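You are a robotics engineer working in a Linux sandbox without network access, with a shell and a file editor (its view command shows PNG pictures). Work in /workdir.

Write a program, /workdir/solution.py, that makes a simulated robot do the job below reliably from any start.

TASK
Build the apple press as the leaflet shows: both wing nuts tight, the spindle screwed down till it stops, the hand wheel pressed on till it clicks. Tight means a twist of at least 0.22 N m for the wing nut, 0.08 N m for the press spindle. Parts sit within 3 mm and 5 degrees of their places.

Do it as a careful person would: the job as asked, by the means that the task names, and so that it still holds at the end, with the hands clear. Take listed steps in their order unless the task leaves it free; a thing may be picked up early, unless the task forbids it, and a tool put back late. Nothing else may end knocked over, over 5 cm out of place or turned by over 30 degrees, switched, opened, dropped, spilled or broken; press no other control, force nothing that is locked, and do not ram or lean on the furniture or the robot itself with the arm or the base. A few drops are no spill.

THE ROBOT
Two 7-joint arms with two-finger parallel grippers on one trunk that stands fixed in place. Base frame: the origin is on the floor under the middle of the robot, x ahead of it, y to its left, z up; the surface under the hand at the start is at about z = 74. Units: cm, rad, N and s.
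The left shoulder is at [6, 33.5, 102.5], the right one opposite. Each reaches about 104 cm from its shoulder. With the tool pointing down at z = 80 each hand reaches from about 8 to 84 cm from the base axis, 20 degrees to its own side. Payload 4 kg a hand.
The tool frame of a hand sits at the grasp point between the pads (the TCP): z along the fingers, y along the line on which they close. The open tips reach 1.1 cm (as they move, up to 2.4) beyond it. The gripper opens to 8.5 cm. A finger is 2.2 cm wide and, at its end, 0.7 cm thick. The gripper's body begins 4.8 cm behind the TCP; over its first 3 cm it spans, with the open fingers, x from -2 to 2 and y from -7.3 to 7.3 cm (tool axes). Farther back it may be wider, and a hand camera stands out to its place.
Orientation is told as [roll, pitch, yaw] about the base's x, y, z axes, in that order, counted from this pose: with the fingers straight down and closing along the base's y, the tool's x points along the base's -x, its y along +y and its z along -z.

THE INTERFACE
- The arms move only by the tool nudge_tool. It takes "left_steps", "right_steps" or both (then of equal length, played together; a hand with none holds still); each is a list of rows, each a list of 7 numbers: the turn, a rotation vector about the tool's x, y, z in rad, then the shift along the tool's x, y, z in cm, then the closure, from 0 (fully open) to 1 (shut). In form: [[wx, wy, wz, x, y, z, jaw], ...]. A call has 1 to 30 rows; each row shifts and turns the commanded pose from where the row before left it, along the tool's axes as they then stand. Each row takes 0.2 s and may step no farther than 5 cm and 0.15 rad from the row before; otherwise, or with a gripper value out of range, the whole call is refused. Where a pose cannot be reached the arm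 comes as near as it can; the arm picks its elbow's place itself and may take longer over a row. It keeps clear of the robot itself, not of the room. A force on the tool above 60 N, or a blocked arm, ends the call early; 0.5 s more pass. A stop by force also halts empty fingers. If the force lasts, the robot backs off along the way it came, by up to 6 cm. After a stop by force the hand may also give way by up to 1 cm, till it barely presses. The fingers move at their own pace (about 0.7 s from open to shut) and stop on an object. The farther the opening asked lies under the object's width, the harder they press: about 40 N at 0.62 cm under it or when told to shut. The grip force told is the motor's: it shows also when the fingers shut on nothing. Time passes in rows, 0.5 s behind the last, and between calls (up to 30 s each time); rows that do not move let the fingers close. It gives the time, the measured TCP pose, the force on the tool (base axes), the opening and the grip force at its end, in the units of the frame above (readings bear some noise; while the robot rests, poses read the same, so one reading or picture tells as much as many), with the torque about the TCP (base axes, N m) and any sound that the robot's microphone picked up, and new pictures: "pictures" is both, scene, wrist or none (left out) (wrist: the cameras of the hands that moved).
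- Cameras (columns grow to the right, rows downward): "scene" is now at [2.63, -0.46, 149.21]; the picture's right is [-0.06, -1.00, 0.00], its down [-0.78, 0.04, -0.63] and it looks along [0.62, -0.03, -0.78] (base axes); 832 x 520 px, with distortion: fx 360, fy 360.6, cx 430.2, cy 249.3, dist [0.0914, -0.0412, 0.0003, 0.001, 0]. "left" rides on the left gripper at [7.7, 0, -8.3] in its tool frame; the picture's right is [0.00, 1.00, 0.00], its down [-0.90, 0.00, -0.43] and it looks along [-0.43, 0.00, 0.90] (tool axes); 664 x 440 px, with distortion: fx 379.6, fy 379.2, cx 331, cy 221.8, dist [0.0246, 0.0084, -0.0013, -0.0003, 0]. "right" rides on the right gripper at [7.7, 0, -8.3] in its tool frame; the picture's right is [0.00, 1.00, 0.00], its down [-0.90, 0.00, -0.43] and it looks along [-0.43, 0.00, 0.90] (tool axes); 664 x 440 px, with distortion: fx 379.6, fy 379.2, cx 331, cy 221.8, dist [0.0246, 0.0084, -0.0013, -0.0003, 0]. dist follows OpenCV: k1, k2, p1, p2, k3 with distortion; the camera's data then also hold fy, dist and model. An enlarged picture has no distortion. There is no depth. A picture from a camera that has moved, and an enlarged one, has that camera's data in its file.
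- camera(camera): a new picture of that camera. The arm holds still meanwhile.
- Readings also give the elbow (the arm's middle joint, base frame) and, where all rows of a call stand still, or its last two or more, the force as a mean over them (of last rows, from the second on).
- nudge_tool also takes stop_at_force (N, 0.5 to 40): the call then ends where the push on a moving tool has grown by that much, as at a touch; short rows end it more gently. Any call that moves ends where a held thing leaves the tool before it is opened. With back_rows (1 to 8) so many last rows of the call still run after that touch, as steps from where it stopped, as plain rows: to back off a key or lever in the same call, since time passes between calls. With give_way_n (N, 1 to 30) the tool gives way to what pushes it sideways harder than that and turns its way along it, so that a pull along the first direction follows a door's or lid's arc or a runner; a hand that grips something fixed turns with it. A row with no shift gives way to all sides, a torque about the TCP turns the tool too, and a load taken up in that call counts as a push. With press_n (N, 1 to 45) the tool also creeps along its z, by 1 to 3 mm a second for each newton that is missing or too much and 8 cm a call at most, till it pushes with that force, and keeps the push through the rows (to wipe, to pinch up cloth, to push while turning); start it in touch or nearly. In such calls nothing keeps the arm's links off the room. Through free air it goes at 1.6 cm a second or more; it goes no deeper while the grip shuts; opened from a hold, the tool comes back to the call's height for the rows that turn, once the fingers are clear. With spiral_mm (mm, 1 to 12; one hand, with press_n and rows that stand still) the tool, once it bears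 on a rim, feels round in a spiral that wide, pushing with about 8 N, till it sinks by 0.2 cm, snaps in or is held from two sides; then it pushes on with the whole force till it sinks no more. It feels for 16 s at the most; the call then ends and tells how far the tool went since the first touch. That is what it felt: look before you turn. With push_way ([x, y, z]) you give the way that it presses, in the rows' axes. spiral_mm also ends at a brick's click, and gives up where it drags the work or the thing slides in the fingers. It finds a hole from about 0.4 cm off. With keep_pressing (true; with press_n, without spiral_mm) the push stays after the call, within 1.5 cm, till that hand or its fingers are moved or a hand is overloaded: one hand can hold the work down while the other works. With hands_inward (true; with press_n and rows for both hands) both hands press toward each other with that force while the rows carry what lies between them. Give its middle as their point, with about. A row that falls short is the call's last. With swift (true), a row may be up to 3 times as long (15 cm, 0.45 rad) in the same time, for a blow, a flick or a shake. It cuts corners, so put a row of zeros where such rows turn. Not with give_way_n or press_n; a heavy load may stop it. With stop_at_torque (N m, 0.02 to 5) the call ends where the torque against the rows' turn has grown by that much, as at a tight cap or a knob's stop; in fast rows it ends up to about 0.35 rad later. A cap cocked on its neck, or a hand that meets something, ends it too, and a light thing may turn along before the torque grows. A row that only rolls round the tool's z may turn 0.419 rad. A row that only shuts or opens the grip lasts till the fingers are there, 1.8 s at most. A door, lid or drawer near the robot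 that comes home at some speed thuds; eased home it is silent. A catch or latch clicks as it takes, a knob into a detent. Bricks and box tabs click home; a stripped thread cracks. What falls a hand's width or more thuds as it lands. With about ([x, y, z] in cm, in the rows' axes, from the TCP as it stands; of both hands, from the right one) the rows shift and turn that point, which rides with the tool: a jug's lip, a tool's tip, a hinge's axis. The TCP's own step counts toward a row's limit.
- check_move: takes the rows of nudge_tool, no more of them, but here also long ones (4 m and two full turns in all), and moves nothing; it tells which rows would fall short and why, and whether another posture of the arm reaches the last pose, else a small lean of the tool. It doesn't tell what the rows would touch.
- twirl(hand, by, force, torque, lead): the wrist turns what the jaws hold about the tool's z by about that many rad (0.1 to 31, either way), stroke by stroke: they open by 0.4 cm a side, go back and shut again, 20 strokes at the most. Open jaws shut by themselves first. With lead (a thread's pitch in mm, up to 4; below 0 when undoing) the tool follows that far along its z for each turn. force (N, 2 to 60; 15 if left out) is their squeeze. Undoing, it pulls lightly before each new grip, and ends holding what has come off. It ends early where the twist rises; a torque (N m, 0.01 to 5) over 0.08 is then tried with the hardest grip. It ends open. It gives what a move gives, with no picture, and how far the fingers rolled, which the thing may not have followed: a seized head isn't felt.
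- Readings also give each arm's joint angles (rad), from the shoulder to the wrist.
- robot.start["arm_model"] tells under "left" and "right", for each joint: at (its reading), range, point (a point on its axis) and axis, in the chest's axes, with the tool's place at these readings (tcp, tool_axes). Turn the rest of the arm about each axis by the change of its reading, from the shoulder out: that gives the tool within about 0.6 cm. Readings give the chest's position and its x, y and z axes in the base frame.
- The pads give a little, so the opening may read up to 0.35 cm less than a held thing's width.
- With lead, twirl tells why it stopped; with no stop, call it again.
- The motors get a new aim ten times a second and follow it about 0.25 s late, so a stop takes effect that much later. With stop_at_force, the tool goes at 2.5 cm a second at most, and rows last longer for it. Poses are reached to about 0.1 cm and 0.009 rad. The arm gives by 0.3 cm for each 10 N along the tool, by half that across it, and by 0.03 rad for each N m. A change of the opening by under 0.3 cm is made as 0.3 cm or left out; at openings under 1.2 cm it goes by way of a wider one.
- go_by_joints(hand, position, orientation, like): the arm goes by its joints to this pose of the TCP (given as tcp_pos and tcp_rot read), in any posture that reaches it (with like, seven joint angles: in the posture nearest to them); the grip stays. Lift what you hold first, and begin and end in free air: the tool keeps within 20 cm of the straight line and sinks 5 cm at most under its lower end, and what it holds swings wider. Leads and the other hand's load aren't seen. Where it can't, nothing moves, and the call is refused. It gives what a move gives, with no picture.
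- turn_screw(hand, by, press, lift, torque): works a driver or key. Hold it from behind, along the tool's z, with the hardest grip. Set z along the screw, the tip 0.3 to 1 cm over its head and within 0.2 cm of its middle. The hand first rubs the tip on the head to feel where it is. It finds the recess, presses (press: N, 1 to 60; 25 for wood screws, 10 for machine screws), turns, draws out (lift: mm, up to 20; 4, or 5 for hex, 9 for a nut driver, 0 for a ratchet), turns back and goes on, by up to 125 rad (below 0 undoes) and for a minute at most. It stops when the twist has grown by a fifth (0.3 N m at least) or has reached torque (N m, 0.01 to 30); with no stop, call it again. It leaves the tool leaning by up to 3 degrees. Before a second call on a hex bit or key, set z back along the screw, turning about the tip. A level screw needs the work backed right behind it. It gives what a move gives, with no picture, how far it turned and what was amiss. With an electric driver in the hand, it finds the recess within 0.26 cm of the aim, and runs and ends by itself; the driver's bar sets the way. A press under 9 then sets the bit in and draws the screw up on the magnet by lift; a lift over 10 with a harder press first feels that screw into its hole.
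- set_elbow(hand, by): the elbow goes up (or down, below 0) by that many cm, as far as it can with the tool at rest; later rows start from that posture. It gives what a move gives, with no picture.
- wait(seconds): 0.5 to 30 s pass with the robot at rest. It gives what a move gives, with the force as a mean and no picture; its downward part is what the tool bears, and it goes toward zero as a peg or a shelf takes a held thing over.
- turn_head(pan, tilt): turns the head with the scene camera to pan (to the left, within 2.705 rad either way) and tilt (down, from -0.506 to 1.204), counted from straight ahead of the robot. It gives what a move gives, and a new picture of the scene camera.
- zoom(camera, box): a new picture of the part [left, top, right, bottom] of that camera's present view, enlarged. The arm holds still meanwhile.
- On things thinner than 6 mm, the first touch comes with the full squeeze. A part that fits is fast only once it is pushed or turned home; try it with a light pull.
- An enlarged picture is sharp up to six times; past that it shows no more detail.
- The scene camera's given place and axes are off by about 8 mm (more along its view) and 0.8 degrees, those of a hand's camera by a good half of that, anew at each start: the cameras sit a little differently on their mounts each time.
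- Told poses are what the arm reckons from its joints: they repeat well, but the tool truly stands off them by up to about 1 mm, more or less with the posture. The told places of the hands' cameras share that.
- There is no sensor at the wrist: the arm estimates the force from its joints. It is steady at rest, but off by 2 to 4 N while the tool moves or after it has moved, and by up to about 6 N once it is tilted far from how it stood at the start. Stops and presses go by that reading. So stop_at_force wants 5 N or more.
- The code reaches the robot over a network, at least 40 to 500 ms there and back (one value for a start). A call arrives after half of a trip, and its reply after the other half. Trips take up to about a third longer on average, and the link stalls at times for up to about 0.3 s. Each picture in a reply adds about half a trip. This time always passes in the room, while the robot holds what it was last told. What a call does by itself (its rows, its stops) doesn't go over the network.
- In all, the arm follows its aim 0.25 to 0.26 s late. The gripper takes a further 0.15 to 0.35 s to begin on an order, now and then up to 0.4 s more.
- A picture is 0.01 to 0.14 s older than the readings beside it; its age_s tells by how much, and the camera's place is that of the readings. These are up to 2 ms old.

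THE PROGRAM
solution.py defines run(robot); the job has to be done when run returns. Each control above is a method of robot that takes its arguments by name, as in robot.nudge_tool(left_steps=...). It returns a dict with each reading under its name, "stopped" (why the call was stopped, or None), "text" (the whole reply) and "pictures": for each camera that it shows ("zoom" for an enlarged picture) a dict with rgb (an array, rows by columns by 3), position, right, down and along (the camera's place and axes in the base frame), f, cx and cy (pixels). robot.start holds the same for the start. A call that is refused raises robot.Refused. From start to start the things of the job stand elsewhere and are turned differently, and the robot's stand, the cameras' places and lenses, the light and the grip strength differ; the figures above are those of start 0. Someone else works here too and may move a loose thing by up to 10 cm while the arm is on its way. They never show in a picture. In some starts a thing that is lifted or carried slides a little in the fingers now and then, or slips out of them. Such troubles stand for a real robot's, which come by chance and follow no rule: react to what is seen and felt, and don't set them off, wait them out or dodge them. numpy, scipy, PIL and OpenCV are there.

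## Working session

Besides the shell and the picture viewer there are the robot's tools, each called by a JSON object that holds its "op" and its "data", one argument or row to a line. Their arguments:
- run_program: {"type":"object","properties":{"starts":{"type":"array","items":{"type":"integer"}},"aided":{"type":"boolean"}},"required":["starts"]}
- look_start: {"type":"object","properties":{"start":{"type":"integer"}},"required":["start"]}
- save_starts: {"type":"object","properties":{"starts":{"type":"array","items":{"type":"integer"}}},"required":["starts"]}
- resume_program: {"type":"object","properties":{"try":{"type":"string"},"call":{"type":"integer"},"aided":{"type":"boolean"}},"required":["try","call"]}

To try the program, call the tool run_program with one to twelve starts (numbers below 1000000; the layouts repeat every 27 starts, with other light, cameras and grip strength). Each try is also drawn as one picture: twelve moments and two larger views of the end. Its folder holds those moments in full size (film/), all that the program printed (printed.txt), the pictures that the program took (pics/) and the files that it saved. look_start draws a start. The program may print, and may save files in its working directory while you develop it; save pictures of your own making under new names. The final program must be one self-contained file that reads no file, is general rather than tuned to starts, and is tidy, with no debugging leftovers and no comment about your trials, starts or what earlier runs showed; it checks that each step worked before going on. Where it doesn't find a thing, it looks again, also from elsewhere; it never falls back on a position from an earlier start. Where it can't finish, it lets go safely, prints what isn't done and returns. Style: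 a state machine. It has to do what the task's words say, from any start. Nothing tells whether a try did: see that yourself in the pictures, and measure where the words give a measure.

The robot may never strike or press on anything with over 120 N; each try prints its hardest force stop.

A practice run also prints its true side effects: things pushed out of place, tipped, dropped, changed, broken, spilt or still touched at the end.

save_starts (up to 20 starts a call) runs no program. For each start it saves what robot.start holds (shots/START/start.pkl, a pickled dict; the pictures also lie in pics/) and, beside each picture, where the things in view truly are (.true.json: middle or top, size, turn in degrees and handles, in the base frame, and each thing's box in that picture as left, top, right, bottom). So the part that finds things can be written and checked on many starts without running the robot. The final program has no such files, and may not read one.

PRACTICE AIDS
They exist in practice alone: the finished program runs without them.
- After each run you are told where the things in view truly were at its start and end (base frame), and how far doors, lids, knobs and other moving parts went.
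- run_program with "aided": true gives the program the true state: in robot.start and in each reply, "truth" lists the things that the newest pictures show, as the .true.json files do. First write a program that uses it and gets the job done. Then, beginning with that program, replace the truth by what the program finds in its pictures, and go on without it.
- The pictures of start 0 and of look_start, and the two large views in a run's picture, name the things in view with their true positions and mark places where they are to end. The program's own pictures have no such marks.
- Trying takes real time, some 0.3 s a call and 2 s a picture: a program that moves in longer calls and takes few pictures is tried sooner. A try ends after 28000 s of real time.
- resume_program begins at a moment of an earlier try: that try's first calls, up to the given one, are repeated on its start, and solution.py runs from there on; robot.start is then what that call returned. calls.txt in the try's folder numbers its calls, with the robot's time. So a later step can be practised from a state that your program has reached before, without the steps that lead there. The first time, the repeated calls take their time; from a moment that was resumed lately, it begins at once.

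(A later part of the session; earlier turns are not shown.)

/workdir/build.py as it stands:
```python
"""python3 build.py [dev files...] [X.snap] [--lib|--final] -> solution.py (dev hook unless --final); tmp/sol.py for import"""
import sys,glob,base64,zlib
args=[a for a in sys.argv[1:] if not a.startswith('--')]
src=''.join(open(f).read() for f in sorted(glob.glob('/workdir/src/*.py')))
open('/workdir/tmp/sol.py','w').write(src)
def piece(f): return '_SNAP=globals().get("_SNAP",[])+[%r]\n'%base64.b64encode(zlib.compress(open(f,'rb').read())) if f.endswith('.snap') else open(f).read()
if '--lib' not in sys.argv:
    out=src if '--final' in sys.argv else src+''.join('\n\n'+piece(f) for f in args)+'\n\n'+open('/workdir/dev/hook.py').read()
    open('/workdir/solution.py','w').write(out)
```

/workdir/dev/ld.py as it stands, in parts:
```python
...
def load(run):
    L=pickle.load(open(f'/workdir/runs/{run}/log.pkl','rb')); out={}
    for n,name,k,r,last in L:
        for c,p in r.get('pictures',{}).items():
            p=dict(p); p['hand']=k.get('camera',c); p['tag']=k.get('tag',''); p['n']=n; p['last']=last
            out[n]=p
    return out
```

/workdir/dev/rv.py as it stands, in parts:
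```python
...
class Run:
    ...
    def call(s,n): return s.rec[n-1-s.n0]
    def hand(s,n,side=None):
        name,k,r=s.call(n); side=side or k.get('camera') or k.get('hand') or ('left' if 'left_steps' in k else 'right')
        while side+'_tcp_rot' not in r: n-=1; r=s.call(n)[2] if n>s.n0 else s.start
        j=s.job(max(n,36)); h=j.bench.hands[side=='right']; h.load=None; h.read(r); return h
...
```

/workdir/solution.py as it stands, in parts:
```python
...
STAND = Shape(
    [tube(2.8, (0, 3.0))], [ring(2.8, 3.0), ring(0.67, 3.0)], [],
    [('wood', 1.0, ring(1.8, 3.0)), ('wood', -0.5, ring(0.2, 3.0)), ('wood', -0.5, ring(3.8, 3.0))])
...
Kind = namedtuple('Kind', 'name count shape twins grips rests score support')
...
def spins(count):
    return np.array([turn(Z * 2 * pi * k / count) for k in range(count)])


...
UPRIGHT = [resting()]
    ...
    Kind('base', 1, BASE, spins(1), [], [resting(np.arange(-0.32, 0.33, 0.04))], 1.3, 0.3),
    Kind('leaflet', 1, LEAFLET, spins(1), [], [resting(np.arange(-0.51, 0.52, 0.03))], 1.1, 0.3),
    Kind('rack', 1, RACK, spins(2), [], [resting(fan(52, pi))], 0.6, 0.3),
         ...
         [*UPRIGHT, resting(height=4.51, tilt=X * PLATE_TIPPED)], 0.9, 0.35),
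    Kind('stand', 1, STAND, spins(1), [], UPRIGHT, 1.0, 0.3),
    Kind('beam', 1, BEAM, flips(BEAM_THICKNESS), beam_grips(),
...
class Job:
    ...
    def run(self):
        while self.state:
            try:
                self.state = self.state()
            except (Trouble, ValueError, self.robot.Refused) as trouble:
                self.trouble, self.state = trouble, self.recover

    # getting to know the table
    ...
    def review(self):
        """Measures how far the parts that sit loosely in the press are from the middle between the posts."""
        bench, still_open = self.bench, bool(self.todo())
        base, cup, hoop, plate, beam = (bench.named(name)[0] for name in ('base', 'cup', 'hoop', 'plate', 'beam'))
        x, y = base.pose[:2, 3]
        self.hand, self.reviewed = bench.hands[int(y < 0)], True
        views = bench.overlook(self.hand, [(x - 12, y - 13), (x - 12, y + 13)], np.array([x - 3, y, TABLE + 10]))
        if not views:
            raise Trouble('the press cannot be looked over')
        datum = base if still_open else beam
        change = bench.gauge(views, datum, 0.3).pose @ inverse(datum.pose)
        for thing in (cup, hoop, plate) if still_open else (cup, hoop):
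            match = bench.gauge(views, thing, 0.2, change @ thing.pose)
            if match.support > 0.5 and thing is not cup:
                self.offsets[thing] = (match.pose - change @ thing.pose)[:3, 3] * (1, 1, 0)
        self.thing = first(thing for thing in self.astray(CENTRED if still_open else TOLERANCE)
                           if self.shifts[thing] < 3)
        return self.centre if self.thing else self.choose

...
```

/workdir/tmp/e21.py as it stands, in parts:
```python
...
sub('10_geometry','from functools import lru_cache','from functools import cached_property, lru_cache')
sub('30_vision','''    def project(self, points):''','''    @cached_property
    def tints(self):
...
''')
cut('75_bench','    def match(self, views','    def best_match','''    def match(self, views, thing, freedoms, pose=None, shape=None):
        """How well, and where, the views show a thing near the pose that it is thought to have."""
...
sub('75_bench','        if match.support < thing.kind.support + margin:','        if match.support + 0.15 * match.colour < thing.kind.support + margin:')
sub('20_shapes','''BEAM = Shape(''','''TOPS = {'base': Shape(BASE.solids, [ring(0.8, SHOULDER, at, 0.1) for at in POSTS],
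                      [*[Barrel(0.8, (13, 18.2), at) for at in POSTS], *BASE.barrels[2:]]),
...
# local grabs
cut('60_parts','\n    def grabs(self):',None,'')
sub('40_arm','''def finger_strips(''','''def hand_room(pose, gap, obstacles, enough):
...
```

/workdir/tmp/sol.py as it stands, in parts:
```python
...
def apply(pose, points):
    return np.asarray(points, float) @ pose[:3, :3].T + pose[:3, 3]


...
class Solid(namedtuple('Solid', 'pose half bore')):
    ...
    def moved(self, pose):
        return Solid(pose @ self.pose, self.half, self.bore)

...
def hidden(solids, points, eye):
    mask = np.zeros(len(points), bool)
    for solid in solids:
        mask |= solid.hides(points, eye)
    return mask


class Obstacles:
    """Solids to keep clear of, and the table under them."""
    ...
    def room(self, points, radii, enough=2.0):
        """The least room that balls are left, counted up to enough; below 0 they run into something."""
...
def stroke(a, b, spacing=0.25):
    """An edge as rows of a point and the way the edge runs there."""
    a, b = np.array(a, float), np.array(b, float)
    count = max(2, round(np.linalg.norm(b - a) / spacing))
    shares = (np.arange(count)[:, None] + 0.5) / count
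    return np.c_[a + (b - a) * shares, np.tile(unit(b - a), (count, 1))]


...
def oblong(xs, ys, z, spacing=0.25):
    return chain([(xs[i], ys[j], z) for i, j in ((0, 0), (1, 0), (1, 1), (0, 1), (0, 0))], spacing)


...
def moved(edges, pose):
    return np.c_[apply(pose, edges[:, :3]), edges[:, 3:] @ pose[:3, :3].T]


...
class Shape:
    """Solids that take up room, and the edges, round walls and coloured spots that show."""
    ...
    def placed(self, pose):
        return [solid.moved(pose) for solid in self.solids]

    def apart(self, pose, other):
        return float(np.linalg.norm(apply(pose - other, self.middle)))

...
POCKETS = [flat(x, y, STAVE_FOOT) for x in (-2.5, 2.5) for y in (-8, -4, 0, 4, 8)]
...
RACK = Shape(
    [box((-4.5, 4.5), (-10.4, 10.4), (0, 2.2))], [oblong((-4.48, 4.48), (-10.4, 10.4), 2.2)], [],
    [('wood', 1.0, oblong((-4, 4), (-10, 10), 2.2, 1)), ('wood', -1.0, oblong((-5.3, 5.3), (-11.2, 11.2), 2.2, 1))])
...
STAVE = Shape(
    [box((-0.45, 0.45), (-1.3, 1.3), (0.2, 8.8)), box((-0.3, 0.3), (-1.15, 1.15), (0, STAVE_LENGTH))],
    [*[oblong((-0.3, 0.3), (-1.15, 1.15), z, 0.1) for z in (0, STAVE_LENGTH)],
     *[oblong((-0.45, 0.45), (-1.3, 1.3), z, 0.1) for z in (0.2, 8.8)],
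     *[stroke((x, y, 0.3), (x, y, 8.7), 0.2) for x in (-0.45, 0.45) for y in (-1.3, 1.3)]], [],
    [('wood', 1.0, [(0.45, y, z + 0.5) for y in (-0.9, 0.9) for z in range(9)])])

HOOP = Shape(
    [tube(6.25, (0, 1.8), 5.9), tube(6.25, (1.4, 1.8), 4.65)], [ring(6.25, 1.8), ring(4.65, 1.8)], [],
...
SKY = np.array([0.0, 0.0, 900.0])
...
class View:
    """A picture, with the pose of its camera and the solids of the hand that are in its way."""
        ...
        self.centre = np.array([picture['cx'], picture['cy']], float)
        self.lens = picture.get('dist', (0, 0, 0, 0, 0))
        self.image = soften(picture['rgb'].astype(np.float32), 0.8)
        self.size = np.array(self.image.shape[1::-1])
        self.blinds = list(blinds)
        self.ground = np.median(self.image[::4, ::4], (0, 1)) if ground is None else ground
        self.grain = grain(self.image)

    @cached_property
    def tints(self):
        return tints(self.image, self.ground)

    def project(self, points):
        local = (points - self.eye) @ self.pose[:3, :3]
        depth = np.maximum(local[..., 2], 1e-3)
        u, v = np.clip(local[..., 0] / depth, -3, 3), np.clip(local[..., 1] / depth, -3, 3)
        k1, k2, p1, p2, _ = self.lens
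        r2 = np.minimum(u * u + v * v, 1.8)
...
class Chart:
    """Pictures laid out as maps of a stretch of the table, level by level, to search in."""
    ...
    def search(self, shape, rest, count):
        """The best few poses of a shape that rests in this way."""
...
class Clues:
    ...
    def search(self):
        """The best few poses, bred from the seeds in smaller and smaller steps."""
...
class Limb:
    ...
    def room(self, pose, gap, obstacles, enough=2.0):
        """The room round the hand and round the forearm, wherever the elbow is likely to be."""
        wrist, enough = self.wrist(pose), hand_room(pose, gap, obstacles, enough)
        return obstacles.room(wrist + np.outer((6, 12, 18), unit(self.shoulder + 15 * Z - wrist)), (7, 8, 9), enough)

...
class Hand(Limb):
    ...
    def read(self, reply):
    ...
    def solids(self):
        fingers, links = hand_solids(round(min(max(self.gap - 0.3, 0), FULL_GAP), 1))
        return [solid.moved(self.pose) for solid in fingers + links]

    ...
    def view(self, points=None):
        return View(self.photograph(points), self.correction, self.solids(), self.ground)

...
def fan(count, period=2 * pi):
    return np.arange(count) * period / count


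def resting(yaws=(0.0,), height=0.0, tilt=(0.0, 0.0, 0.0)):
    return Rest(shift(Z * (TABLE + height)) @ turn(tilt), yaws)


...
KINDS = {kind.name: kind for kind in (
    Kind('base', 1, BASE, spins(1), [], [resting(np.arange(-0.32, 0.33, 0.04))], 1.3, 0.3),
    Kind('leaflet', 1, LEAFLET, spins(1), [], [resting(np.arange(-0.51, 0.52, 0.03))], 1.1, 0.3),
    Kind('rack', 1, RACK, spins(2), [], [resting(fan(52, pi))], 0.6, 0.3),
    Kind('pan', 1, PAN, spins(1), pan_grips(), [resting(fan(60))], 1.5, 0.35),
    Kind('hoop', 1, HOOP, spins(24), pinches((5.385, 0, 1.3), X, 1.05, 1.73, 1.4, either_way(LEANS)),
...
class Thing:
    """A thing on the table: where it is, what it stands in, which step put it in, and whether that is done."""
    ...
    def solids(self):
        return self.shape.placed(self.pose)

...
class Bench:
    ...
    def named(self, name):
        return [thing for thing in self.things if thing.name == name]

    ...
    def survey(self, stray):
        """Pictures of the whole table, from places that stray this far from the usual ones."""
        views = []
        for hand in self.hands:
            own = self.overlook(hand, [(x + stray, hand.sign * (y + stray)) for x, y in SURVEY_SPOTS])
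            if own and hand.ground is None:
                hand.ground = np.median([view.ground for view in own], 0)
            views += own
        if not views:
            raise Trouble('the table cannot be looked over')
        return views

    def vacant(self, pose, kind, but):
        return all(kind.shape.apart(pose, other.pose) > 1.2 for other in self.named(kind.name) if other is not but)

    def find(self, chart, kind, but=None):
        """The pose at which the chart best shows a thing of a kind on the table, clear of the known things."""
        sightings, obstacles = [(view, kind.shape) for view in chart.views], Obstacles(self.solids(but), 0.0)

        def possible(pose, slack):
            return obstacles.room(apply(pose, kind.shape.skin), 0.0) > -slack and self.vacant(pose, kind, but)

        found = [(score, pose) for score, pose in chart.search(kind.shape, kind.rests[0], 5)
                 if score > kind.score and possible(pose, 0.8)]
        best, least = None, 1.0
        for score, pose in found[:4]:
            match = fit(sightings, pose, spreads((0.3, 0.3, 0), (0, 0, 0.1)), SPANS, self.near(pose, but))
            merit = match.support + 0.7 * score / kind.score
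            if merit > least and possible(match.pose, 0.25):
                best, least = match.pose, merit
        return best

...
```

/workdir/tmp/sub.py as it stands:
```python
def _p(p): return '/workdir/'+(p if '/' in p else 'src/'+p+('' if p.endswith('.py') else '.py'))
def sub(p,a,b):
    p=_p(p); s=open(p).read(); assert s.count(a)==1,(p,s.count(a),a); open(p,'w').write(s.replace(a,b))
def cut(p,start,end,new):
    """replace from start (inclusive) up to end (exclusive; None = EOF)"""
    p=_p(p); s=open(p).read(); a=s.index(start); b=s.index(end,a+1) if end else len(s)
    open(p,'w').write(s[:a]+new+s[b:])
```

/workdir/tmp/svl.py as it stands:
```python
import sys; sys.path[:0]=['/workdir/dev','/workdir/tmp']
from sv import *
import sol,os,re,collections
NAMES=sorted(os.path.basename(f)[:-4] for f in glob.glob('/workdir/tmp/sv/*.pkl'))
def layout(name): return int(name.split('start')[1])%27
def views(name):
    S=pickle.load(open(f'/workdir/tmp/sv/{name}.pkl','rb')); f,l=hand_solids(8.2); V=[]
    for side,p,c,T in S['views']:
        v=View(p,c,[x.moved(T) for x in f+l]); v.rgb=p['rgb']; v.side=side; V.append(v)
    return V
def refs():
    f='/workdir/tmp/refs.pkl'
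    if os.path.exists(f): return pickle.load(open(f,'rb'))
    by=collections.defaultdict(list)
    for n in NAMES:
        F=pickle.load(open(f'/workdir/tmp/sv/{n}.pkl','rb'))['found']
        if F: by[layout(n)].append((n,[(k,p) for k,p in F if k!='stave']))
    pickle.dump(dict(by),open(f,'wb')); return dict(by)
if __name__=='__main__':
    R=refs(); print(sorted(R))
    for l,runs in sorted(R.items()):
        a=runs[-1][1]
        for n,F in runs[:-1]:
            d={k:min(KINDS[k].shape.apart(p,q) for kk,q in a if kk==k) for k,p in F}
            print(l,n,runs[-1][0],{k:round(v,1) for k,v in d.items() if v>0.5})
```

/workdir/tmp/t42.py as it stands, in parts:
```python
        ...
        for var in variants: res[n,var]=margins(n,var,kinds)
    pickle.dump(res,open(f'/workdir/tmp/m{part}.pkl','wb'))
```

```bash
cd /workdir && cat > tmp/e22.py <<'EOF'
from sub import *
sub('20_shapes','''HOOP = Shape(''','''STANDING = np.vstack([oblong((-0.45, 0.45), (-1.3, 1.3), 8.8, 0.2),
                      *[stroke((x, y, 2.0), (x, y, 8.7), 0.7) for x in (-0.45, 0.45) for y in (-1.3, 1.3)]])
FULL_RACK = Shape(RACK.solids + [solid for pocket in POCKETS for solid in STAVE.placed(pocket)],
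                  [RACK.edges, *[moved(STANDING, pocket) for pocket in POCKETS]], [], RACK.marks)

HOOP = Shape(''')
sub('30_vision','''    @cached_property
    def tints(self):''','''    def adapt(self, ground):
        """Takes the table's colour from the pixels that are nearly of the colour that it has elsewhere."""
        pixels = self.image[::4, ::4].reshape(-1, 3)
        ratios = np.log((pixels + 6) / (ground + 6))
        alike = (np.abs(ratios - ratios[:, 1:2]).max(1) < 0.1) & (np.abs(ratios[:, 1]) < 0.5)
        self.ground = np.median(pixels[alike], 0) if alike.mean() > 0.05 else ground

    @cached_property
    def tints(self):''')
sub('75_bench','''            views += own
''','''            for view in own:
                view.adapt(hand.ground)
            views += own
''')
cut('75_bench','''        sightings, obstacles = [(view, kind.shape) for view in chart.views], Obstacles(self.solids(but), 0.0)''','''        best, least = None, 1.0
        for score, pose in found''','''        shape = FULL_RACK if kind.name == 'rack' and not but else kind.shape
        sightings, obstacles = [(view, shape) for view in chart.views], Obstacles(self.solids(but), 0.0)

        def possible(pose, slack):
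            skin = apply(pose, kind.shape.skin)
            return (obstacles.room(skin, 0.0) > -slack and hidden(obstacles.solids, skin, SKY).mean() < 0.5
                    and self.vacant(pose, kind, but))

        found = [(score, pose) for score, pose in chart.search(shape, kind.rests[0], 8)
                 if score > kind.score and possible(pose, 0.8)]
''')
sub('60_parts',"[resting(np.arange(-0.32, 0.33, 0.04))], 1.3, 0.3)","[resting(np.arange(-0.32, 0.33, 0.04))], 1.1, 0.3)")
sub('60_parts',"[resting(fan(52, pi))], 0.6, 0.3)","[resting(fan(52, pi))], 0.5, 0.3)")
EOF
cd tmp && python3 e22.py && cd .. && python3 build.py --lib && cat > tmp/t44.py <<'EOF'
# whole first survey offline: every candidate's score/support, true or false
from svl import *
cv2.setNumThreads(1)
REF={l:r[-1][1] for l,r in refs().items()}
def survey(name):
    V=views(name)
    for side in ('left','right'):
        own=[v for v in V if v.side==side]; g=np.median([v.ground for v in own],0)
        for v in own: v.adapt(g)
    ch=Chart(V,(36,-72),(104,72),0.25); ref=REF[layout(name)]; b=object.__new__(Bench); b.things=[]; out=[]
    fits=[]; _fit=sol.fit
    def spy(*a,**k): m=_fit(*a,**k); fits.append((a[1],m)); return m
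    sol.fit=spy; _search=ch.search; last={}
    def sspy(shape,rest,count): last['c']=_search(shape,rest,count); return last['c']
    ch.search=sspy
    for kind in KINDS.values():
        while len(b.named(kind.name))<kind.count and kind.name!='stave':
            fits.clear(); pose=b.find(ch,kind); mine=[p for n,p in ref if n==kind.name]
            err=lambda p:min(kind.shape.apart(p,q) for q in mine)
            cands=[(next(s for s,p in last['c'] if p is start),m.support,m.count,err(m.pose)) for start,m in fits]
            out.append((kind.name,None if pose is None else err(pose),cands))
            if pose is None: print(name,kind.name,'NONE',[(round(s,2),round(err(p),1)) for s,p in last['c'][:3]],flush=True); break
            if err(pose)>1.0: print(name,kind.name,'WRONG',np.round(cands,2),flush=True)
            b.things.append(Thing(kind,pose))
            if kind.name=='rack': rack=b.things[-1]; b.things+=[Thing(KINDS['stave'],pose@p,rack) for p in POCKETS]
    sol.fit=_fit
    return out
part=int(sys.argv[1]); names=[n for n in NAMES if len(sys.argv)<3 or re.search(sys.argv[2],n)]
t=time.time(); res={n:survey(n) for n in names[part::2]}; print((time.time()-t)/len(res),'s each')
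pickle.dump(res,open(f'/workdir/tmp/m{part}.pkl','wb'))
EOF
cat > tmp/t45.py <<'EOF'
from svl import *
r={**pickle.load(open('tmp/m0.pkl','rb')),**pickle.load(open('tmp/m1.pkl','rb'))}
for k,kind in KINDS.items():
    T,F,M=[],[],[]
    for n,out in r.items():
        for kk,e,c in out:
            if kk!=k: continue
            mer=lambda x:x[1]+0.7*x[0]/kind.score
            t=[x for x in c if x[3]<1.0]; f=[x for x in c if x[3]>3.5]
            if t: T.append((*max(t,key=mer)[:2],mer(max(t,key=mer)),n))
            if f: F.append((*max(f,key=mer)[:2],mer(max(f,key=mer)),n))
            if t and f: M.append((round(T[-1][2]-F[-1][2],2),n))
    if T: print('%-8s thr %.2f true score min %.2f sup min %.2f merit min %.2f (%d) | false n %d'%(k,kind.score,min(t[0] for t in T),min(t[1] for t in T),min(t[2] for t in T),len(T),len(F)),[np.round(f[:3],2).tolist() for f in sorted(F,key=lambda f:-f[2])[:2]],sorted(M)[:2])
EOF
export OMP_NUM_THREADS=1 OPENBLAS_NUM_THREADS=1; (for p in 0 1; do python3 tmp/t44.py $p & done; wait; python3 tmp/t45.py) > tmp/t44.out 2>&1; cat tmp/t44.out
```

```text
Still running in the background as job /tmp/bash_jobs.1000/ced5f723e8da (pid 13182).
```

```bash
cd /workdir
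cat tmp/t44.out; ls /tmp/bash_jobs.1000/ced5f723e8da; pgrep -af t44
```

```text
021_start6 leaflet WRONG [[  1.57   0.44 246.     0.34]
 [  1.31   0.71 244.     2.71]
 [  1.26   0.75 243.     1.35]
 [  1.23   0.7  239.     2.81]]
55.54761825402578 s each
Traceback (most recent call last):
  File "/workdir/tmp/t45.py", line 6, in <module>
    for kk,e,c in out:
        ^^^^^^
ValueError: too many values to unpack (expected 3)
pid
rc
stderr
stdout
waiter
```

```bash
cd /workdir && cat /tmp/bash_jobs.1000/ced5f723e8da/stderr | tail -3; ls -la tmp/m0.pkl tmp/m1.pkl; sed -i 's/    sol.fit=_fit$/    sol.fit=_fit; del ch.search; import gc; gc.collect()/' tmp/t44.py; python3 - <<'EOF'
import pickle
for p in (0,1): r=pickle.load(open(f'/workdir/tmp/m{p}.pkl','rb')); print(p,len(r),list(r)[:2])
EOF
```

```text
-rw-r--r-- 1 agent agent 36984 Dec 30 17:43 tmp/m0.pkl
-rw-r--r-- 1 agent agent  5395 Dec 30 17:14 tmp/m1.pkl
0 30 ['020_start12', '020_start25']
1 36 [('023_start100', 0), ('023_start100', 1)]
```

```bash
cd /workdir && export OMP_NUM_THREADS=1 OPENBLAS_NUM_THREADS=1; cp tmp/m0.pkl tmp/m0_half.pkl; python3 -c "
import pickle; pickle.dump({},open('tmp/m1.pkl','wb'))"; python3 tmp/t45.py; time timeout 400 python3 tmp/t44.py 1 '032_start12[78]|029_start12[01]|027_start11[23]|023_start10[23]'; python3 - <<'EOF'
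import pickle,numpy as np
for n,out in pickle.load(open('/workdir/tmp/m1.pkl','rb')).items():
    print(n,[(k,np.round(c,2).tolist()[:3]) for k,e,c in out if k in('base','rack','stand')])
EOF
```

```text
base     thr 1.10 true score min 1.38 sup min 0.51 merit min 1.52 (30) | false n 0 [] []
leaflet  thr 1.10 true score min 1.17 sup min 0.48 merit min 1.46 (30) | false n 3 [[1.24, 0.66, 1.45], [1.13, 0.67, 1.39]] [(0.41, '021_start3'), (0.44, '028_start112')]
rack     thr 0.50 true score min 0.72 sup min 0.33 merit min 1.57 (30) | false n 28 [[0.84, 0.49, 1.67], [0.8, 0.52, 1.64]] [(0.47, '024_start204'), (0.49, '028_start16')]
pan      thr 1.50 true score min 2.05 sup min 0.49 merit min 1.50 (30) | false n 0 [] []
hoop     thr 1.00 true score min 1.27 sup min 0.52 merit min 1.59 (30) | false n 0 [] []
plate    thr 0.90 true score min 1.26 sup min 0.55 merit min 1.56 (30) | false n 0 [] []
stand    thr 1.00 true score min 1.22 sup min 0.53 merit min 1.41 (30) | false n 0 [] []
beam     thr 0.60 true score min 1.07 sup min 0.49 merit min 1.93 (30) | false n 12 [[1.18, 0.57, 1.95], [1.17, 0.58, 1.94]] [(0.58, '022_start14'), (0.58, '032_start124')]
wheel    thr 0.85 true score min 1.05 sup min 0.50 merit min 1.56 (30) | false n 0 [] []
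spindle  thr 1.00 true score min 1.16 sup min 0.35 merit min 1.28 (30) | false n 0 [] []
cup      thr 0.50 true score min 0.83 sup min 0.50 merit min 1.85 (30) | false n 0 [] []
nut      thr 0.50 true score min 0.99 sup min 0.44 merit min 1.97 (60) | false n 19 [[0.93, 0.27, 1.57], [0.93, 0.27, 1.57]] [(0.45, '027_start110'), (0.66, '027_start110')]
17.43582034111023 s each
023_start103 [('base', [[1.78, 0.62, 1512.0, 0.0], [1.35, 0.24, 1506.0, 1.4], [1.31, 0.18, 1523.0, 1.39]]), ('rack', [[1.01, 0.57, 1270.0, 0.11], [0.66, 0.47, 1260.0, 4.12], [0.65, 0.46, 1227.0, 3.86]]), ('stand', [[1.63, 0.86, 323.0, 0.0]])]
027_start113 [('base', [[1.48, 0.53, 1266.0, 0.17], [1.19, 0.3, 1265.0, 1.35]]), ('rack', [[0.65, 0.54, 1065.0, 0.37]]), ('stand', [[1.19, 0.79, 205.0, 0.1]])]
029_start121 [('base', [[1.65, 0.61, 1300.0, 0.26], [1.22, 0.25, 1296.0, 1.19], [1.18, 0.19, 1354.0, 1.47]]), ('rack', [[1.02, 0.7, 1207.0, 0.25], [0.67, 0.57, 1103.0, 4.19], [0.63, 0.56, 1264.0, 3.82]]), ('stand', [[1.23, 0.85, 210.0, 0.18]])]
032_start128 [('base', [[1.58, 0.6, 1398.0, 0.27], [1.12, 0.26, 1369.0, 1.52]]), ('rack', [[0.75, 0.52, 1433.0, 0.36]]), ('stand', [[1.48, 0.89, 293.0, 0.32]])]
real	1m10.317s
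user	1m8.214s
sys	0m2.068s
```

```bash
cd /workdir && export OMP_NUM_THREADS=1 OPENBLAS_NUM_THREADS=1; (python3 tmp/t44.py 1 > tmp/t44.out 2>&1; python3 tmp/t45.py >> tmp/t44.out 2>&1) & cd /workdir; cat src/40_arm.py; cat > tmp/lint.py <<'EOF'
import ast,re,collections
s=open('/workdir/tmp/sol.py').read(); t=ast.parse(s)
print('lines',s.count('\n'),'long',[i+1 for i,l in enumerate(s.split('\n')) if len(l)>120],'trail',[i+1 for i,l in enumerate(s.split('\n')) if l!=l.rstrip()])
c=collections.Counter(re.findall(r'[A-Za-z_]\w*',s)); names=set()
for n in ast.walk(t):
    if isinstance(n,(ast.FunctionDef,ast.ClassDef)): names.add(n.name)
    if isinstance(n,ast.Name) and isinstance(n.ctx,ast.Store): names.add(n.id)
    if isinstance(n,ast.Attribute) and isinstance(n.ctx,ast.Store): names.add(n.attr)
    if isinstance(n,ast.alias): names.add(n.asname or n.name)
    if isinstance(n,ast.arg): names.add(n.arg)
print('once',[n for n in names if c[n]<2])
for f in ast.walk(t):
    if isinstance(f,ast.FunctionDef):
        st={n.id for n in ast.walk(f) if isinstance(n,ast.Name) and isinstance(n.ctx,ast.Store)}|{a.arg for a in f.args.args}
        ld={n.id for n in ast.walk(f) if isinstance(n,ast.Name) and isinstance(n.ctx,ast.Load)}
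        if st-ld-{'_','self'}: print(f.name,st-ld-{'_','self'})
st={n.attr for n in ast.walk(t) if isinstance(n,ast.Attribute) and isinstance(n.ctx,ast.Store)}; ld={n.attr for n in ast.walk(t) if isinstance(n,ast.Attribute) and isinstance(n.ctx,ast.Load)}
print('attrs never read',st-ld); print([l.strip() for l in s.split('\n') if re.search(r'open\(|print\(|truth|#[^-]{3}',l)])
EOF
python3 tmp/lint.py; wait; cat tmp/t44.out
```

```text
# ------------------------------------------------------------------------- hands and arms

FULL_GAP = 8.5
PAD = 1.1
CAMERA = frame(np.array([[0, 1, 0], [-0.9027, 0, -0.4302], [-0.4302, 0, 0.9027]]).T, (7.7, 0, -8.3))
PICTURE = np.array([664, 440])


def tip(gap):
    """How far the finger tips reach beyond the TCP at an opening."""
    return sqrt(5.75 ** 2 - (3.7 - (FULL_GAP - gap) / 2) ** 2) - 3.3


@lru_cache(maxsize=None)
def hand_solids(gap):
    """The fingers, their links and the body of a gripper, in the tool's frame."""
    side, end = gap / 2, tip(gap)
    inner, outer = (side + 0.75, end - 4.55), (side + 2.6, end - 5.2)
    elbow = (5.6 + 0.085 * gap, -6.8 - 0.26 * gap)
    fingers = [box((-PAD, PAD), (side, side + 0.74), (end - 3.75, end)),
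               box((-0.75, 0.75), (side + 0.7, side + 1.44), (end - 4.3, end - 0.7))]
    links = [bar((1.27, -8.2), inner, 3.9, 1.2), bar(inner, outer, 2.0, 1.2), bar(outer, elbow, 2.7, 1.3)]
    body = [box((-1.9, 1.9), (-2.4, 2.4), (-7.0, -5.0)), box((-1.9, 1.9), (-4.3, 4.3), (-10.2, -7.0)),
            box((-5.4, -3.0), (-1.5, 1.5), (-12.5, -8.4))]
    return both_sides(fingers), both_sides(links) + body


@lru_cache(maxsize=None)
def hand_balls(gap):
    """Balls that cover a hand and its wrist, each grown by the room it should be given."""
    fingers, links = hand_solids(gap)
    wrist = np.array([*[(0, 0, -z, 4.5) for z in (12.5, 14.0)], *[(0, 0, -z, 5.2) for z in (16.5, 19, 22, 25, 28)],
                      (0, 0, -31, 7.5), (8.2, 0, -10, 2.7), (5.5, 0, -11, 2.7),
                      *[(6, y, -17, 3.2) for y in (-3, 0, 3)]])
    return [(np.vstack([solid.surface(0.56) for solid in fingers]), 0.0),
            (np.vstack([solid.surface(1.0) for solid in links]), 0.2), (wrist[:, :3], wrist[:, 3])]


def hand_room(pose, gap, obstacles, enough):
    for points, radii in hand_balls(round(min(max(gap, 0), FULL_GAP), 1)):
        enough = obstacles.room(apply(pose, points), radii, enough)
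    return enough


def finger_strips(inner, outer, root, end):
    """The pale strips on the sides of the fingers, which the hand's own camera sees."""
    edges, pale, dark, x = [], [], [], 1.0
    for side in (-1, 1):
        def lengthwise(y):
            return stroke((x, side * y, root + 0.1), (x, side * y, end - 0.6), 0.1)

        edges += [lengthwise(inner), lengthwise(outer)]
        edges += [stroke((x, side * (inner + 0.08), z), (x, side * (outer - 0.08), z), 0.04) for z in (root, end)]
        pale += [lengthwise(inner + 0.1), lengthwise(outer - 0.1)]
        dark += [lengthwise(inner - 0.08)]
    return Shape([], edges, marks=[('light', 3.0, np.vstack(pale)), ('light', -3.0, np.vstack(dark))])


STRIPS = {FULL_GAP: finger_strips(4.47, 4.99, -2.52, 0.93),
          FULL_GAP / 2: finger_strips(2.335, 2.855, -1.38, 2.07),
          0.0: finger_strips(0.06, 0.575, -1.20, 2.25)}


def calibrate_camera(sightings, tool):
    """The correction of a hand camera's pose that puts the fingers where its pictures show them."""
    camera = sightings[0][0].pose
    in_camera = inverse(camera) @ tool
    sightings = [(view, Shape([], [moved(shape.edges, in_camera)],
                              marks=[(tint, weight, apply(in_camera, points)) for tint, weight, points in shape.marks]))
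                 for view, shape in sightings]
    axes = camera[:3, :3].T
    shifts, turns = np.c_[axes, 0 * axes], np.c_[0 * axes, axes]
    pose = camera
    for freedoms, counts, blur in ((shifts * [[1.5], [1.5], [2.4]], (15, 10, 10), 0.06),
                                   (np.r_[shifts * [[0.12], [0.24], [0.3]], turns[2:] * 0.03], (4, 4, 4, 4), 0.02)):
        pose = displace(pose, next(scan(sightings, pose, freedoms, counts, blur, tinted=True)) @ freedoms)
    match = fit(sightings, pose, np.r_[shifts * 0.4, turns * 0.01], (0.1, 0.07, 0.05, 0.04, 0.03, 0.03))
    return inverse(match.pose) @ camera, match.support


def zyz(matrices, flip):
    """Angles about z, y and z that make up rotations; flip picks the other of the two answers."""
    first = np.arctan2(flip * matrices[:, 1, 2], flip * matrices[:, 0, 2])
    last = np.arctan2(flip * matrices[:, 2, 1], -flip * matrices[:, 2, 0])
    return first, flip * np.arccos(np.clip(matrices[:, 2, 2], -1, 1)), last


class Limb:
    """The geometry of an arm: a ball joint at the shoulder, an elbow and a ball joint at the wrist."""
    UPPER, FORE, HAND = 42.08, 31.43, 30.95
    LONGEST = 72.4
    SWIVELS = np.array([0.0, -0.4, 0.4, 0.8])

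    def __init__(self, side, start):
        joints = np.array(start['arm_model'][side]['point'])
        self.sign = 1 if side == 'left' else -1
        self.shoulder = apply(frame(np.array(start['chest axes']).T, start['chest position']),
                              (*joints[0, :2], joints[1, 2]))

    def wrist(self, pose):
        return pose[..., :3, 3] - self.HAND * pose[..., :3, 2]

    def postures(self, poses):
        """The easiest joint angles for each pose, and their strain, which is endless out of reach."""
        count = len(self.SWIVELS)
        poses = np.repeat(np.reshape(poses, (-1, 4, 4)), count, 0)
        swivel = np.tile(self.SWIVELS, len(poses) // count)[:, None]
        wrist = self.wrist(poses)
        length = np.linalg.norm(wrist - self.shoulder, axis=1)
        span, out = np.clip(length, 15, 73.4)[:, None], unit(wrist - self.shoulder)
        up = unit(Z - out * out[:, 2:])
        bulge = up * np.cos(swivel) - self.sign * np.cross(out, up) * np.sin(swivel)
        near = (self.UPPER ** 2 + span ** 2 - self.FORE ** 2) / (2 * span)
        upper = unit(out * near + bulge * np.sqrt(self.UPPER ** 2 - near ** 2))
        fore, hinge = unit(out * span - upper * self.UPPER), np.cross(bulge, out)
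        shoulder, elbow = (np.stack([np.cross(hinge, bone), hinge, bone], -1) for bone in (upper, fore))
        q1, q2, q3 = zyz(shoulder, np.where(shoulder[:, 2, 0] < 0, 1, -1))
        q4 = np.arccos(np.clip((upper * fore).sum(1), -1, 1))
        hand = elbow.transpose(0, 2, 1) @ poses[:, :3, :3] * [-1, -1, 1]
        q5, q6, q7 = zyz(hand, np.where(hand[:, 0, 2] > -0.25, 1, -1))
        joints = np.c_[-q1 * self.sign, q2, q3 * self.sign, q4, q5 * self.sign, q6, q7 * self.sign]

        def over(value, easy, hard):
            return np.where(value > hard, np.inf, (np.maximum(value - easy, 0) / (hard - easy)) ** 2)

        strain = (1.5 * over(length, 66, self.LONGEST) + over(-length, -40, -28) + over(-wrist[:, 0], -32, -24)
                  + over(np.abs(q5), 1.3, 2.4) + over(np.abs(q6), 1.7, 1.97) + 2 * over(np.abs(q7), 1.6, 2.8)
                  + over(-np.abs(q6), -0.6, -0.2) + 0.3 * (swivel[:, 0] - 0.1) ** 2).reshape(-1, count)
        best = np.arange(len(strain)), strain.argmin(1)
        return joints.reshape(-1, count, 7)[best], strain[best]

    def strain(self, poses):
        return self.postures(poses)[1]

    def room(self, pose, gap, obstacles, enough=2.0):
        """The room round the hand and round the forearm, wherever the elbow is likely to be."""
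        wrist, enough = self.wrist(pose), hand_room(pose, gap, obstacles, enough)
        return obstacles.room(wrist + np.outer((6, 12, 18), unit(self.shoulder + 15 * Z - wrist)), (7, 8, 9), enough)

    def polar(self, pose):
        """A pose as the wrist's bearing, range and height, and the hand's lean and roll from there."""
        offset = self.wrist(pose) - self.shoulder
        bearing = atan2(offset[1], offset[0])
        hand = turn(-Z * bearing) @ pose
        lean = unit(np.cross(-Z, hand[:3, 2])) * acos(np.clip(-hand[2, 2], -1, 1))
        return np.array([bearing, hypot(*offset[:2]), offset[2], *lean[:2], yaw_of(turn(-lean) @ hand)])

    def from_polar(self, values):
        bearing, extent, height, *lean, roll = values
        hand = turn(Z * bearing) @ turn((*lean, 0)) @ turn(Z * (roll + pi)) @ DOWN
        return shift(self.shoulder + extent * heading(bearing) + height * Z + self.HAND * hand[:3, 2]) @ hand

    def raised(self, pose, height):
        """The pose lifted, and drawn in as far as the arm's length asks."""
        values = self.polar(pose)
        values[2] += height
        values[1] = min(values[1], sqrt(max((self.LONGEST - 1) ** 2 - values[2] ** 2, 900)))
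        return self.from_polar(values)

    def arc(self, a, b):
        """Poses after a, up to b, on a way that keeps the joints within their ranges."""
        start, end = self.polar(a), self.polar(b)
        poses = [self.from_polar(values) for values in np.linspace(start, end, 9)]
        count = ceil(8 * max(max(distance(*pair) / 4.0, angle(*pair) / 0.13) for pair in zip(poses, poses[1:])))
        return [self.from_polar(values) for values in np.linspace(start, end, max(count, 1) + 1)[1:]]
lines 2315 long [] trail []
once []
takes {'costs'}
attrs never read {'doubt'}
['# A part begins in the first of its rests, and can be put down in any of them.', '# moving', '# looking', '# getting to know the table', '# choosing what to do', '# moving a part', '# looking the press over', '# fastening', '# when something goes wrong, and at the end', "print(f'Not done: {undone}. Last trouble: {self.trouble}.')", "print(f'Not done: the {thing.name} is {np.linalg.norm(self.offsets[thing]):.2f} cm off its place.')", "print('The apple press is built.')"]
021_start6 leaflet WRONG [[  1.57   0.44 246.     0.34]
 [  1.31   0.71 244.     2.71]
 [  1.26   0.75 243.     1.35]
 [  1.23   0.7  239.     2.81]]
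17.61987995306651 s each
base     thr 1.10 true score min 1.38 sup min 0.51 merit min 1.47 (60) | false n 0 [] []
leaflet  thr 1.10 true score min 1.17 sup min 0.44 merit min 1.44 (60) | false n 11 [[1.24, 0.69, 1.48], [1.24, 0.66, 1.45]] [(0.38, '029_start117'), (0.39, '020_start23')]
rack     thr 0.50 true score min 0.65 sup min 0.33 merit min 1.45 (60) | false n 53 [[0.84, 0.49, 1.67], [0.83, 0.48, 1.64]] [(0.45, '021_start2'), (0.47, '024_start204')]
pan      thr 1.50 true score min 2.04 sup min 0.43 merit min 1.43 (60) | false n 0 [] []
hoop     thr 1.00 true score min 1.27 sup min 0.52 merit min 1.59 (60) | false n 0 [] []
plate    thr 0.90 true score min 1.13 sup min 0.55 merit min 1.56 (60) | false n 0 [] []
stand    thr 1.00 true score min 1.10 sup min 0.53 merit min 1.41 (60) | false n 0 [] []
beam     thr 0.60 true score min 1.06 sup min 0.49 merit min 1.80 (60) | false n 24 [[1.17, 0.61, 1.98], [1.18, 0.57, 1.95]] [(0.52, '028_start15'), (0.53, '021_start11')]
wheel    thr 0.85 true score min 1.03 sup min 0.42 merit min 1.47 (60) | false n 0 [] []
spindle  thr 1.00 true score min 1.16 sup min 0.35 merit min 1.27 (60) | false n 0 [] []
cup      thr 0.50 true score min 0.83 sup min 0.48 merit min 1.80 (60) | false n 0 [] []
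nut      thr 0.50 true score min 0.97 sup min 0.41 merit min 1.88 (120) | false n 37 [[0.92, 0.29, 1.59], [0.92, 0.29, 1.59]] [(0.31, '023_start103'), (0.45, '027_start110')]
```

```bash
cd /workdir && grep -n -A14 ">> centre" runs/032_start124/log.txt | cut -c1-150 | grep -v "match base\|match cup" | head -50; cat > tmp/t46.py <<'EOF'
import sys; sys.path[:0]=['/workdir/dev','/workdir/tmp']
from rv import *
R=Run('032_start124')
for n in range(370,417):
    name,k,r=R.call(n)
    if name=='nudge_tool':
        s='left' if 'left_steps' in k else 'right'
        if r[s+'_tcp_pos'][2]<93: print(n,np.array(r[s+'_tcp_pos']),np.array(r[s+'_tcp_rot']),'gap',r[s+'_finger_gap'],np.array(r[s+'_contact_force']),r['stopped'] and 'STOP')
EOF
python3 tmp/t46.py
```

```text
179:[369 690] >> centre
180-[372 699]    match hoop sup 0.97 n 76 d [-0.018 -0.01   0.024] deg [0. 0. 0.] col 0.00
181-[375 703]    match hoop sup 0.98 n 47 d [-0.005  0.072 -0.043] deg [0. 0. 0.] col 0.00
182-[380 710] >> review
185-[384 716]    match hoop sup 0.90 n 484 d [0.206 0.112 0.136] deg [0. 0. 0.] col 0.00
186-[384 716]    match plate sup 0.80 n 280 d [ 0.34  -0.144  0.042] deg [0. 0. 0.] col 0.00
187-[384 716]    review hoop [0.206 0.112] plate [ 0.34  -0.144] cpu 2
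188:[384 716] >> centre
189-[387 725]    match hoop sup 1.00 n 61 d [-0.027  0.161 -0.076] deg [0. 0. 0.] col 0.00
190-[390 729]    match hoop sup 0.96 n 58 d [-0.037  0.178 -0.097] deg [0. 0. 0.] col 0.00
191-[395 736] >> review
194-[400 743]    match hoop sup 0.94 n 483 d [0.286 0.219 0.143] deg [0. 0. 0.] col 0.00
195-[400 743]    match plate sup 0.88 n 280 d [ 0.355 -0.132  0.032] deg [0. 0. 0.] col 0.00
196-[400 743]    review hoop [0.286 0.219] plate [ 0.355 -0.132] cpu 2
197:[400 743] >> centre
198-[403 752]    match hoop sup 1.00 n 58 d [ 0.034  0.276 -0.078] deg [0. 0. 0.] col 0.00
199-[406 756]    match hoop sup 0.98 n 60 d [ 0.022  0.321 -0.084] deg [0. 0. 0.] col 0.00
200-[411 763] >> review
203-[416 770]    match hoop sup 0.92 n 483 d [ 0.103 -0.011  0.14 ] deg [0. 0. 0.] col 0.00
204-[416 770]    match plate sup 0.82 n 280 d [ 0.334 -0.143  0.06 ] deg [0. 0. 0.] col 0.00
205-[416 770]    review hoop [ 0.103 -0.011] plate [ 0.334 -0.143] cpu 2
206:[416 770] >> centre
207-[419 777]    match plate sup 0.88 n 149 d [-0.012 -0.18   0.182] deg [0. 0. 0.] col 0.00
208-[422 782]    match plate sup 0.77 n 145 d [-0.056 -0.134  0.032] deg [0. 0. 0.] col 0.00
209-[427 788] >> review
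212-[431 794]    match hoop sup 0.91 n 484 d [0.111 0.006 0.142] deg [0. 0. 0.] col 0.00
213-[431 794]    match plate sup 0.83 n 280 d [0.067 0.084 0.069] deg [0. 0. 0.] col 0.00
214-[431 794]    review hoop [0.111 0.006] plate [0.067 0.084] cpu 2
215-[431 794] == PLAN 14 beam [ 48.68  -12.286  74.   ] left w 3.4 cost 0.7 lean 22 22 
216-[435 803]    match beam sup 0.99 n 213 d [ 0.117 -0.063 -0.055] deg [0.  0.  0.3] col 0.72
217-[438 808]    match beam sup 0.98 n 114 d [-0.033  0.049 -0.057] deg [ 0.  0. -0.] col 0.67
218-[440 812]    grasp gap 3.400 sq 36.000 F [ 0.9 -1.7 -2.3] cpu 0
219-[444 817]    match beam sup 0.87 n 99 d [ 0.17   0.015 -0.215] deg [-1.1  0.1  0.3] col 0.00
374 [62.51 14.88 90.39] [ 0.002 -0.143  1.563] gap 3.15 [-1.8  0.3  2.8] None
376 [62.51 14.87 90.44] [ 0.002 -0.143  1.563] gap 3.15 [-2.   0.2  3.1] None
377 [62.51 14.88 90.42] [ 0.002 -0.135  1.564] gap 1.68 [-1.1  0.   3.3] None
378 [62.33 15.04 90.44] [ 0.002 -0.132  1.564] gap 1.68 [-1.  -1.4  2.3] None
379 [62.33 15.03 90.44] [ 0.002 -0.141  1.564] gap 3.13 [-1.9 -0.9  3. ] None
388 [61.84 14.83 92.59] [-0.002  0.695  2.087] gap 3.13 [0.5 0.4 5.1] None
389 [62.73 13.17 90.33] [0.004 0.702 2.091] gap 3.13 [ 1.6 -0.1  3.8] None
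391 [62.72 13.16 90.33] [0.002 0.703 2.091] gap 3.13 [ 1.7 -0.3  3.8] None
392 [62.71 13.16 90.33] [0.005 0.703 2.091] gap 1.76 [ 1.3 -0.2  4.2] None
393 [62.66 13.05 90.35] [0.004 0.702 2.091] gap 1.76 [0.4 0.4 3.2] None
394 [62.67 13.04 90.36] [0.    0.693 2.087] gap 3.15 [ 1.  -0.8  3. ] None
395 [61.67 14.7  92.61] [-0.002  0.693  2.087] gap 3.15 [ 0.5 -1.5  2.6] None
404 [61.94 14.94 92.56] [0.003 0.7   2.089] gap 3.13 [ 0.  -0.5  5. ] None
405 [62.87 13.27 90.37] [0.002 0.7   2.089] gap 3.13 [ 0.1 -0.2  4.1] None
407 [62.87 13.3  90.41] [0.002 0.7   2.089] gap 3.13 [ 0.1 -0.2  4. ] None
408 [62.89 13.31 90.29] [0.003 0.7   2.089] gap 1.76 [-0.7 -1.1  3.3] None
409 [62.58 13.07 90.29] [0.003 0.7   2.089] gap 1.76 [ 0.9 -0.5  3.4] None
410 [62.57 13.06 90.41] [0.    0.691 2.087] gap 3.19 [ 1.7 -1.6  2. ] None
411 [61.65 14.76 92.66] [-0.002  0.691  2.087] gap 3.19 [ 1.8 -1.4  3.2] None
```

```bash
cd /workdir && cat > tmp/e23.py <<'EOF'
from sub import *
sub('60_parts',"[resting(np.arange(-0.51, 0.52, 0.03))], 1.1, 0.3)","[resting(np.arange(-0.51, 0.52, 0.03))], 0.95, 0.3)")
sub('60_parts',"Kind('stand', 1, STAND, spins(1), [], UPRIGHT, 1.0, 0.3)","Kind('stand', 1, STAND, spins(1), [], UPRIGHT, 0.9, 0.3)")
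sub('85_job',"if self.shifts[thing] < 3)","if self.shifts[thing] < 5)")
sub('85_job','''                self.trouble, self.state = trouble, self.recover
''','''                print(f'Setback: {trouble}.')
                self.trouble, self.state = trouble, self.recover
''')
sub('85_job',"print(f'Not done: {undone}. Last trouble: {self.trouble}.')","print(f'Not done: {undone}.')")
EOF
cd tmp && python3 e23.py && cd .. && python3 build.py --final && python3 tmp/lint.py | head -2 && cp -r src tmp/src_033 && cp solution.py tmp/final_033.py && export OMP_NUM_THREADS=1 && python3 tmp/t44.py 0 '032_start12[78]|021_start6|029_start12[01]'
```

```text
lines 2316 long [] trail []
once []
021_start6 leaflet WRONG [[  1.57   0.44 246.     0.34]
 [  1.31   0.71 244.     2.71]
 [  1.26   0.75 243.     1.35]
 [  1.23   0.7  239.     2.81]]
18.357417980829876 s each
```

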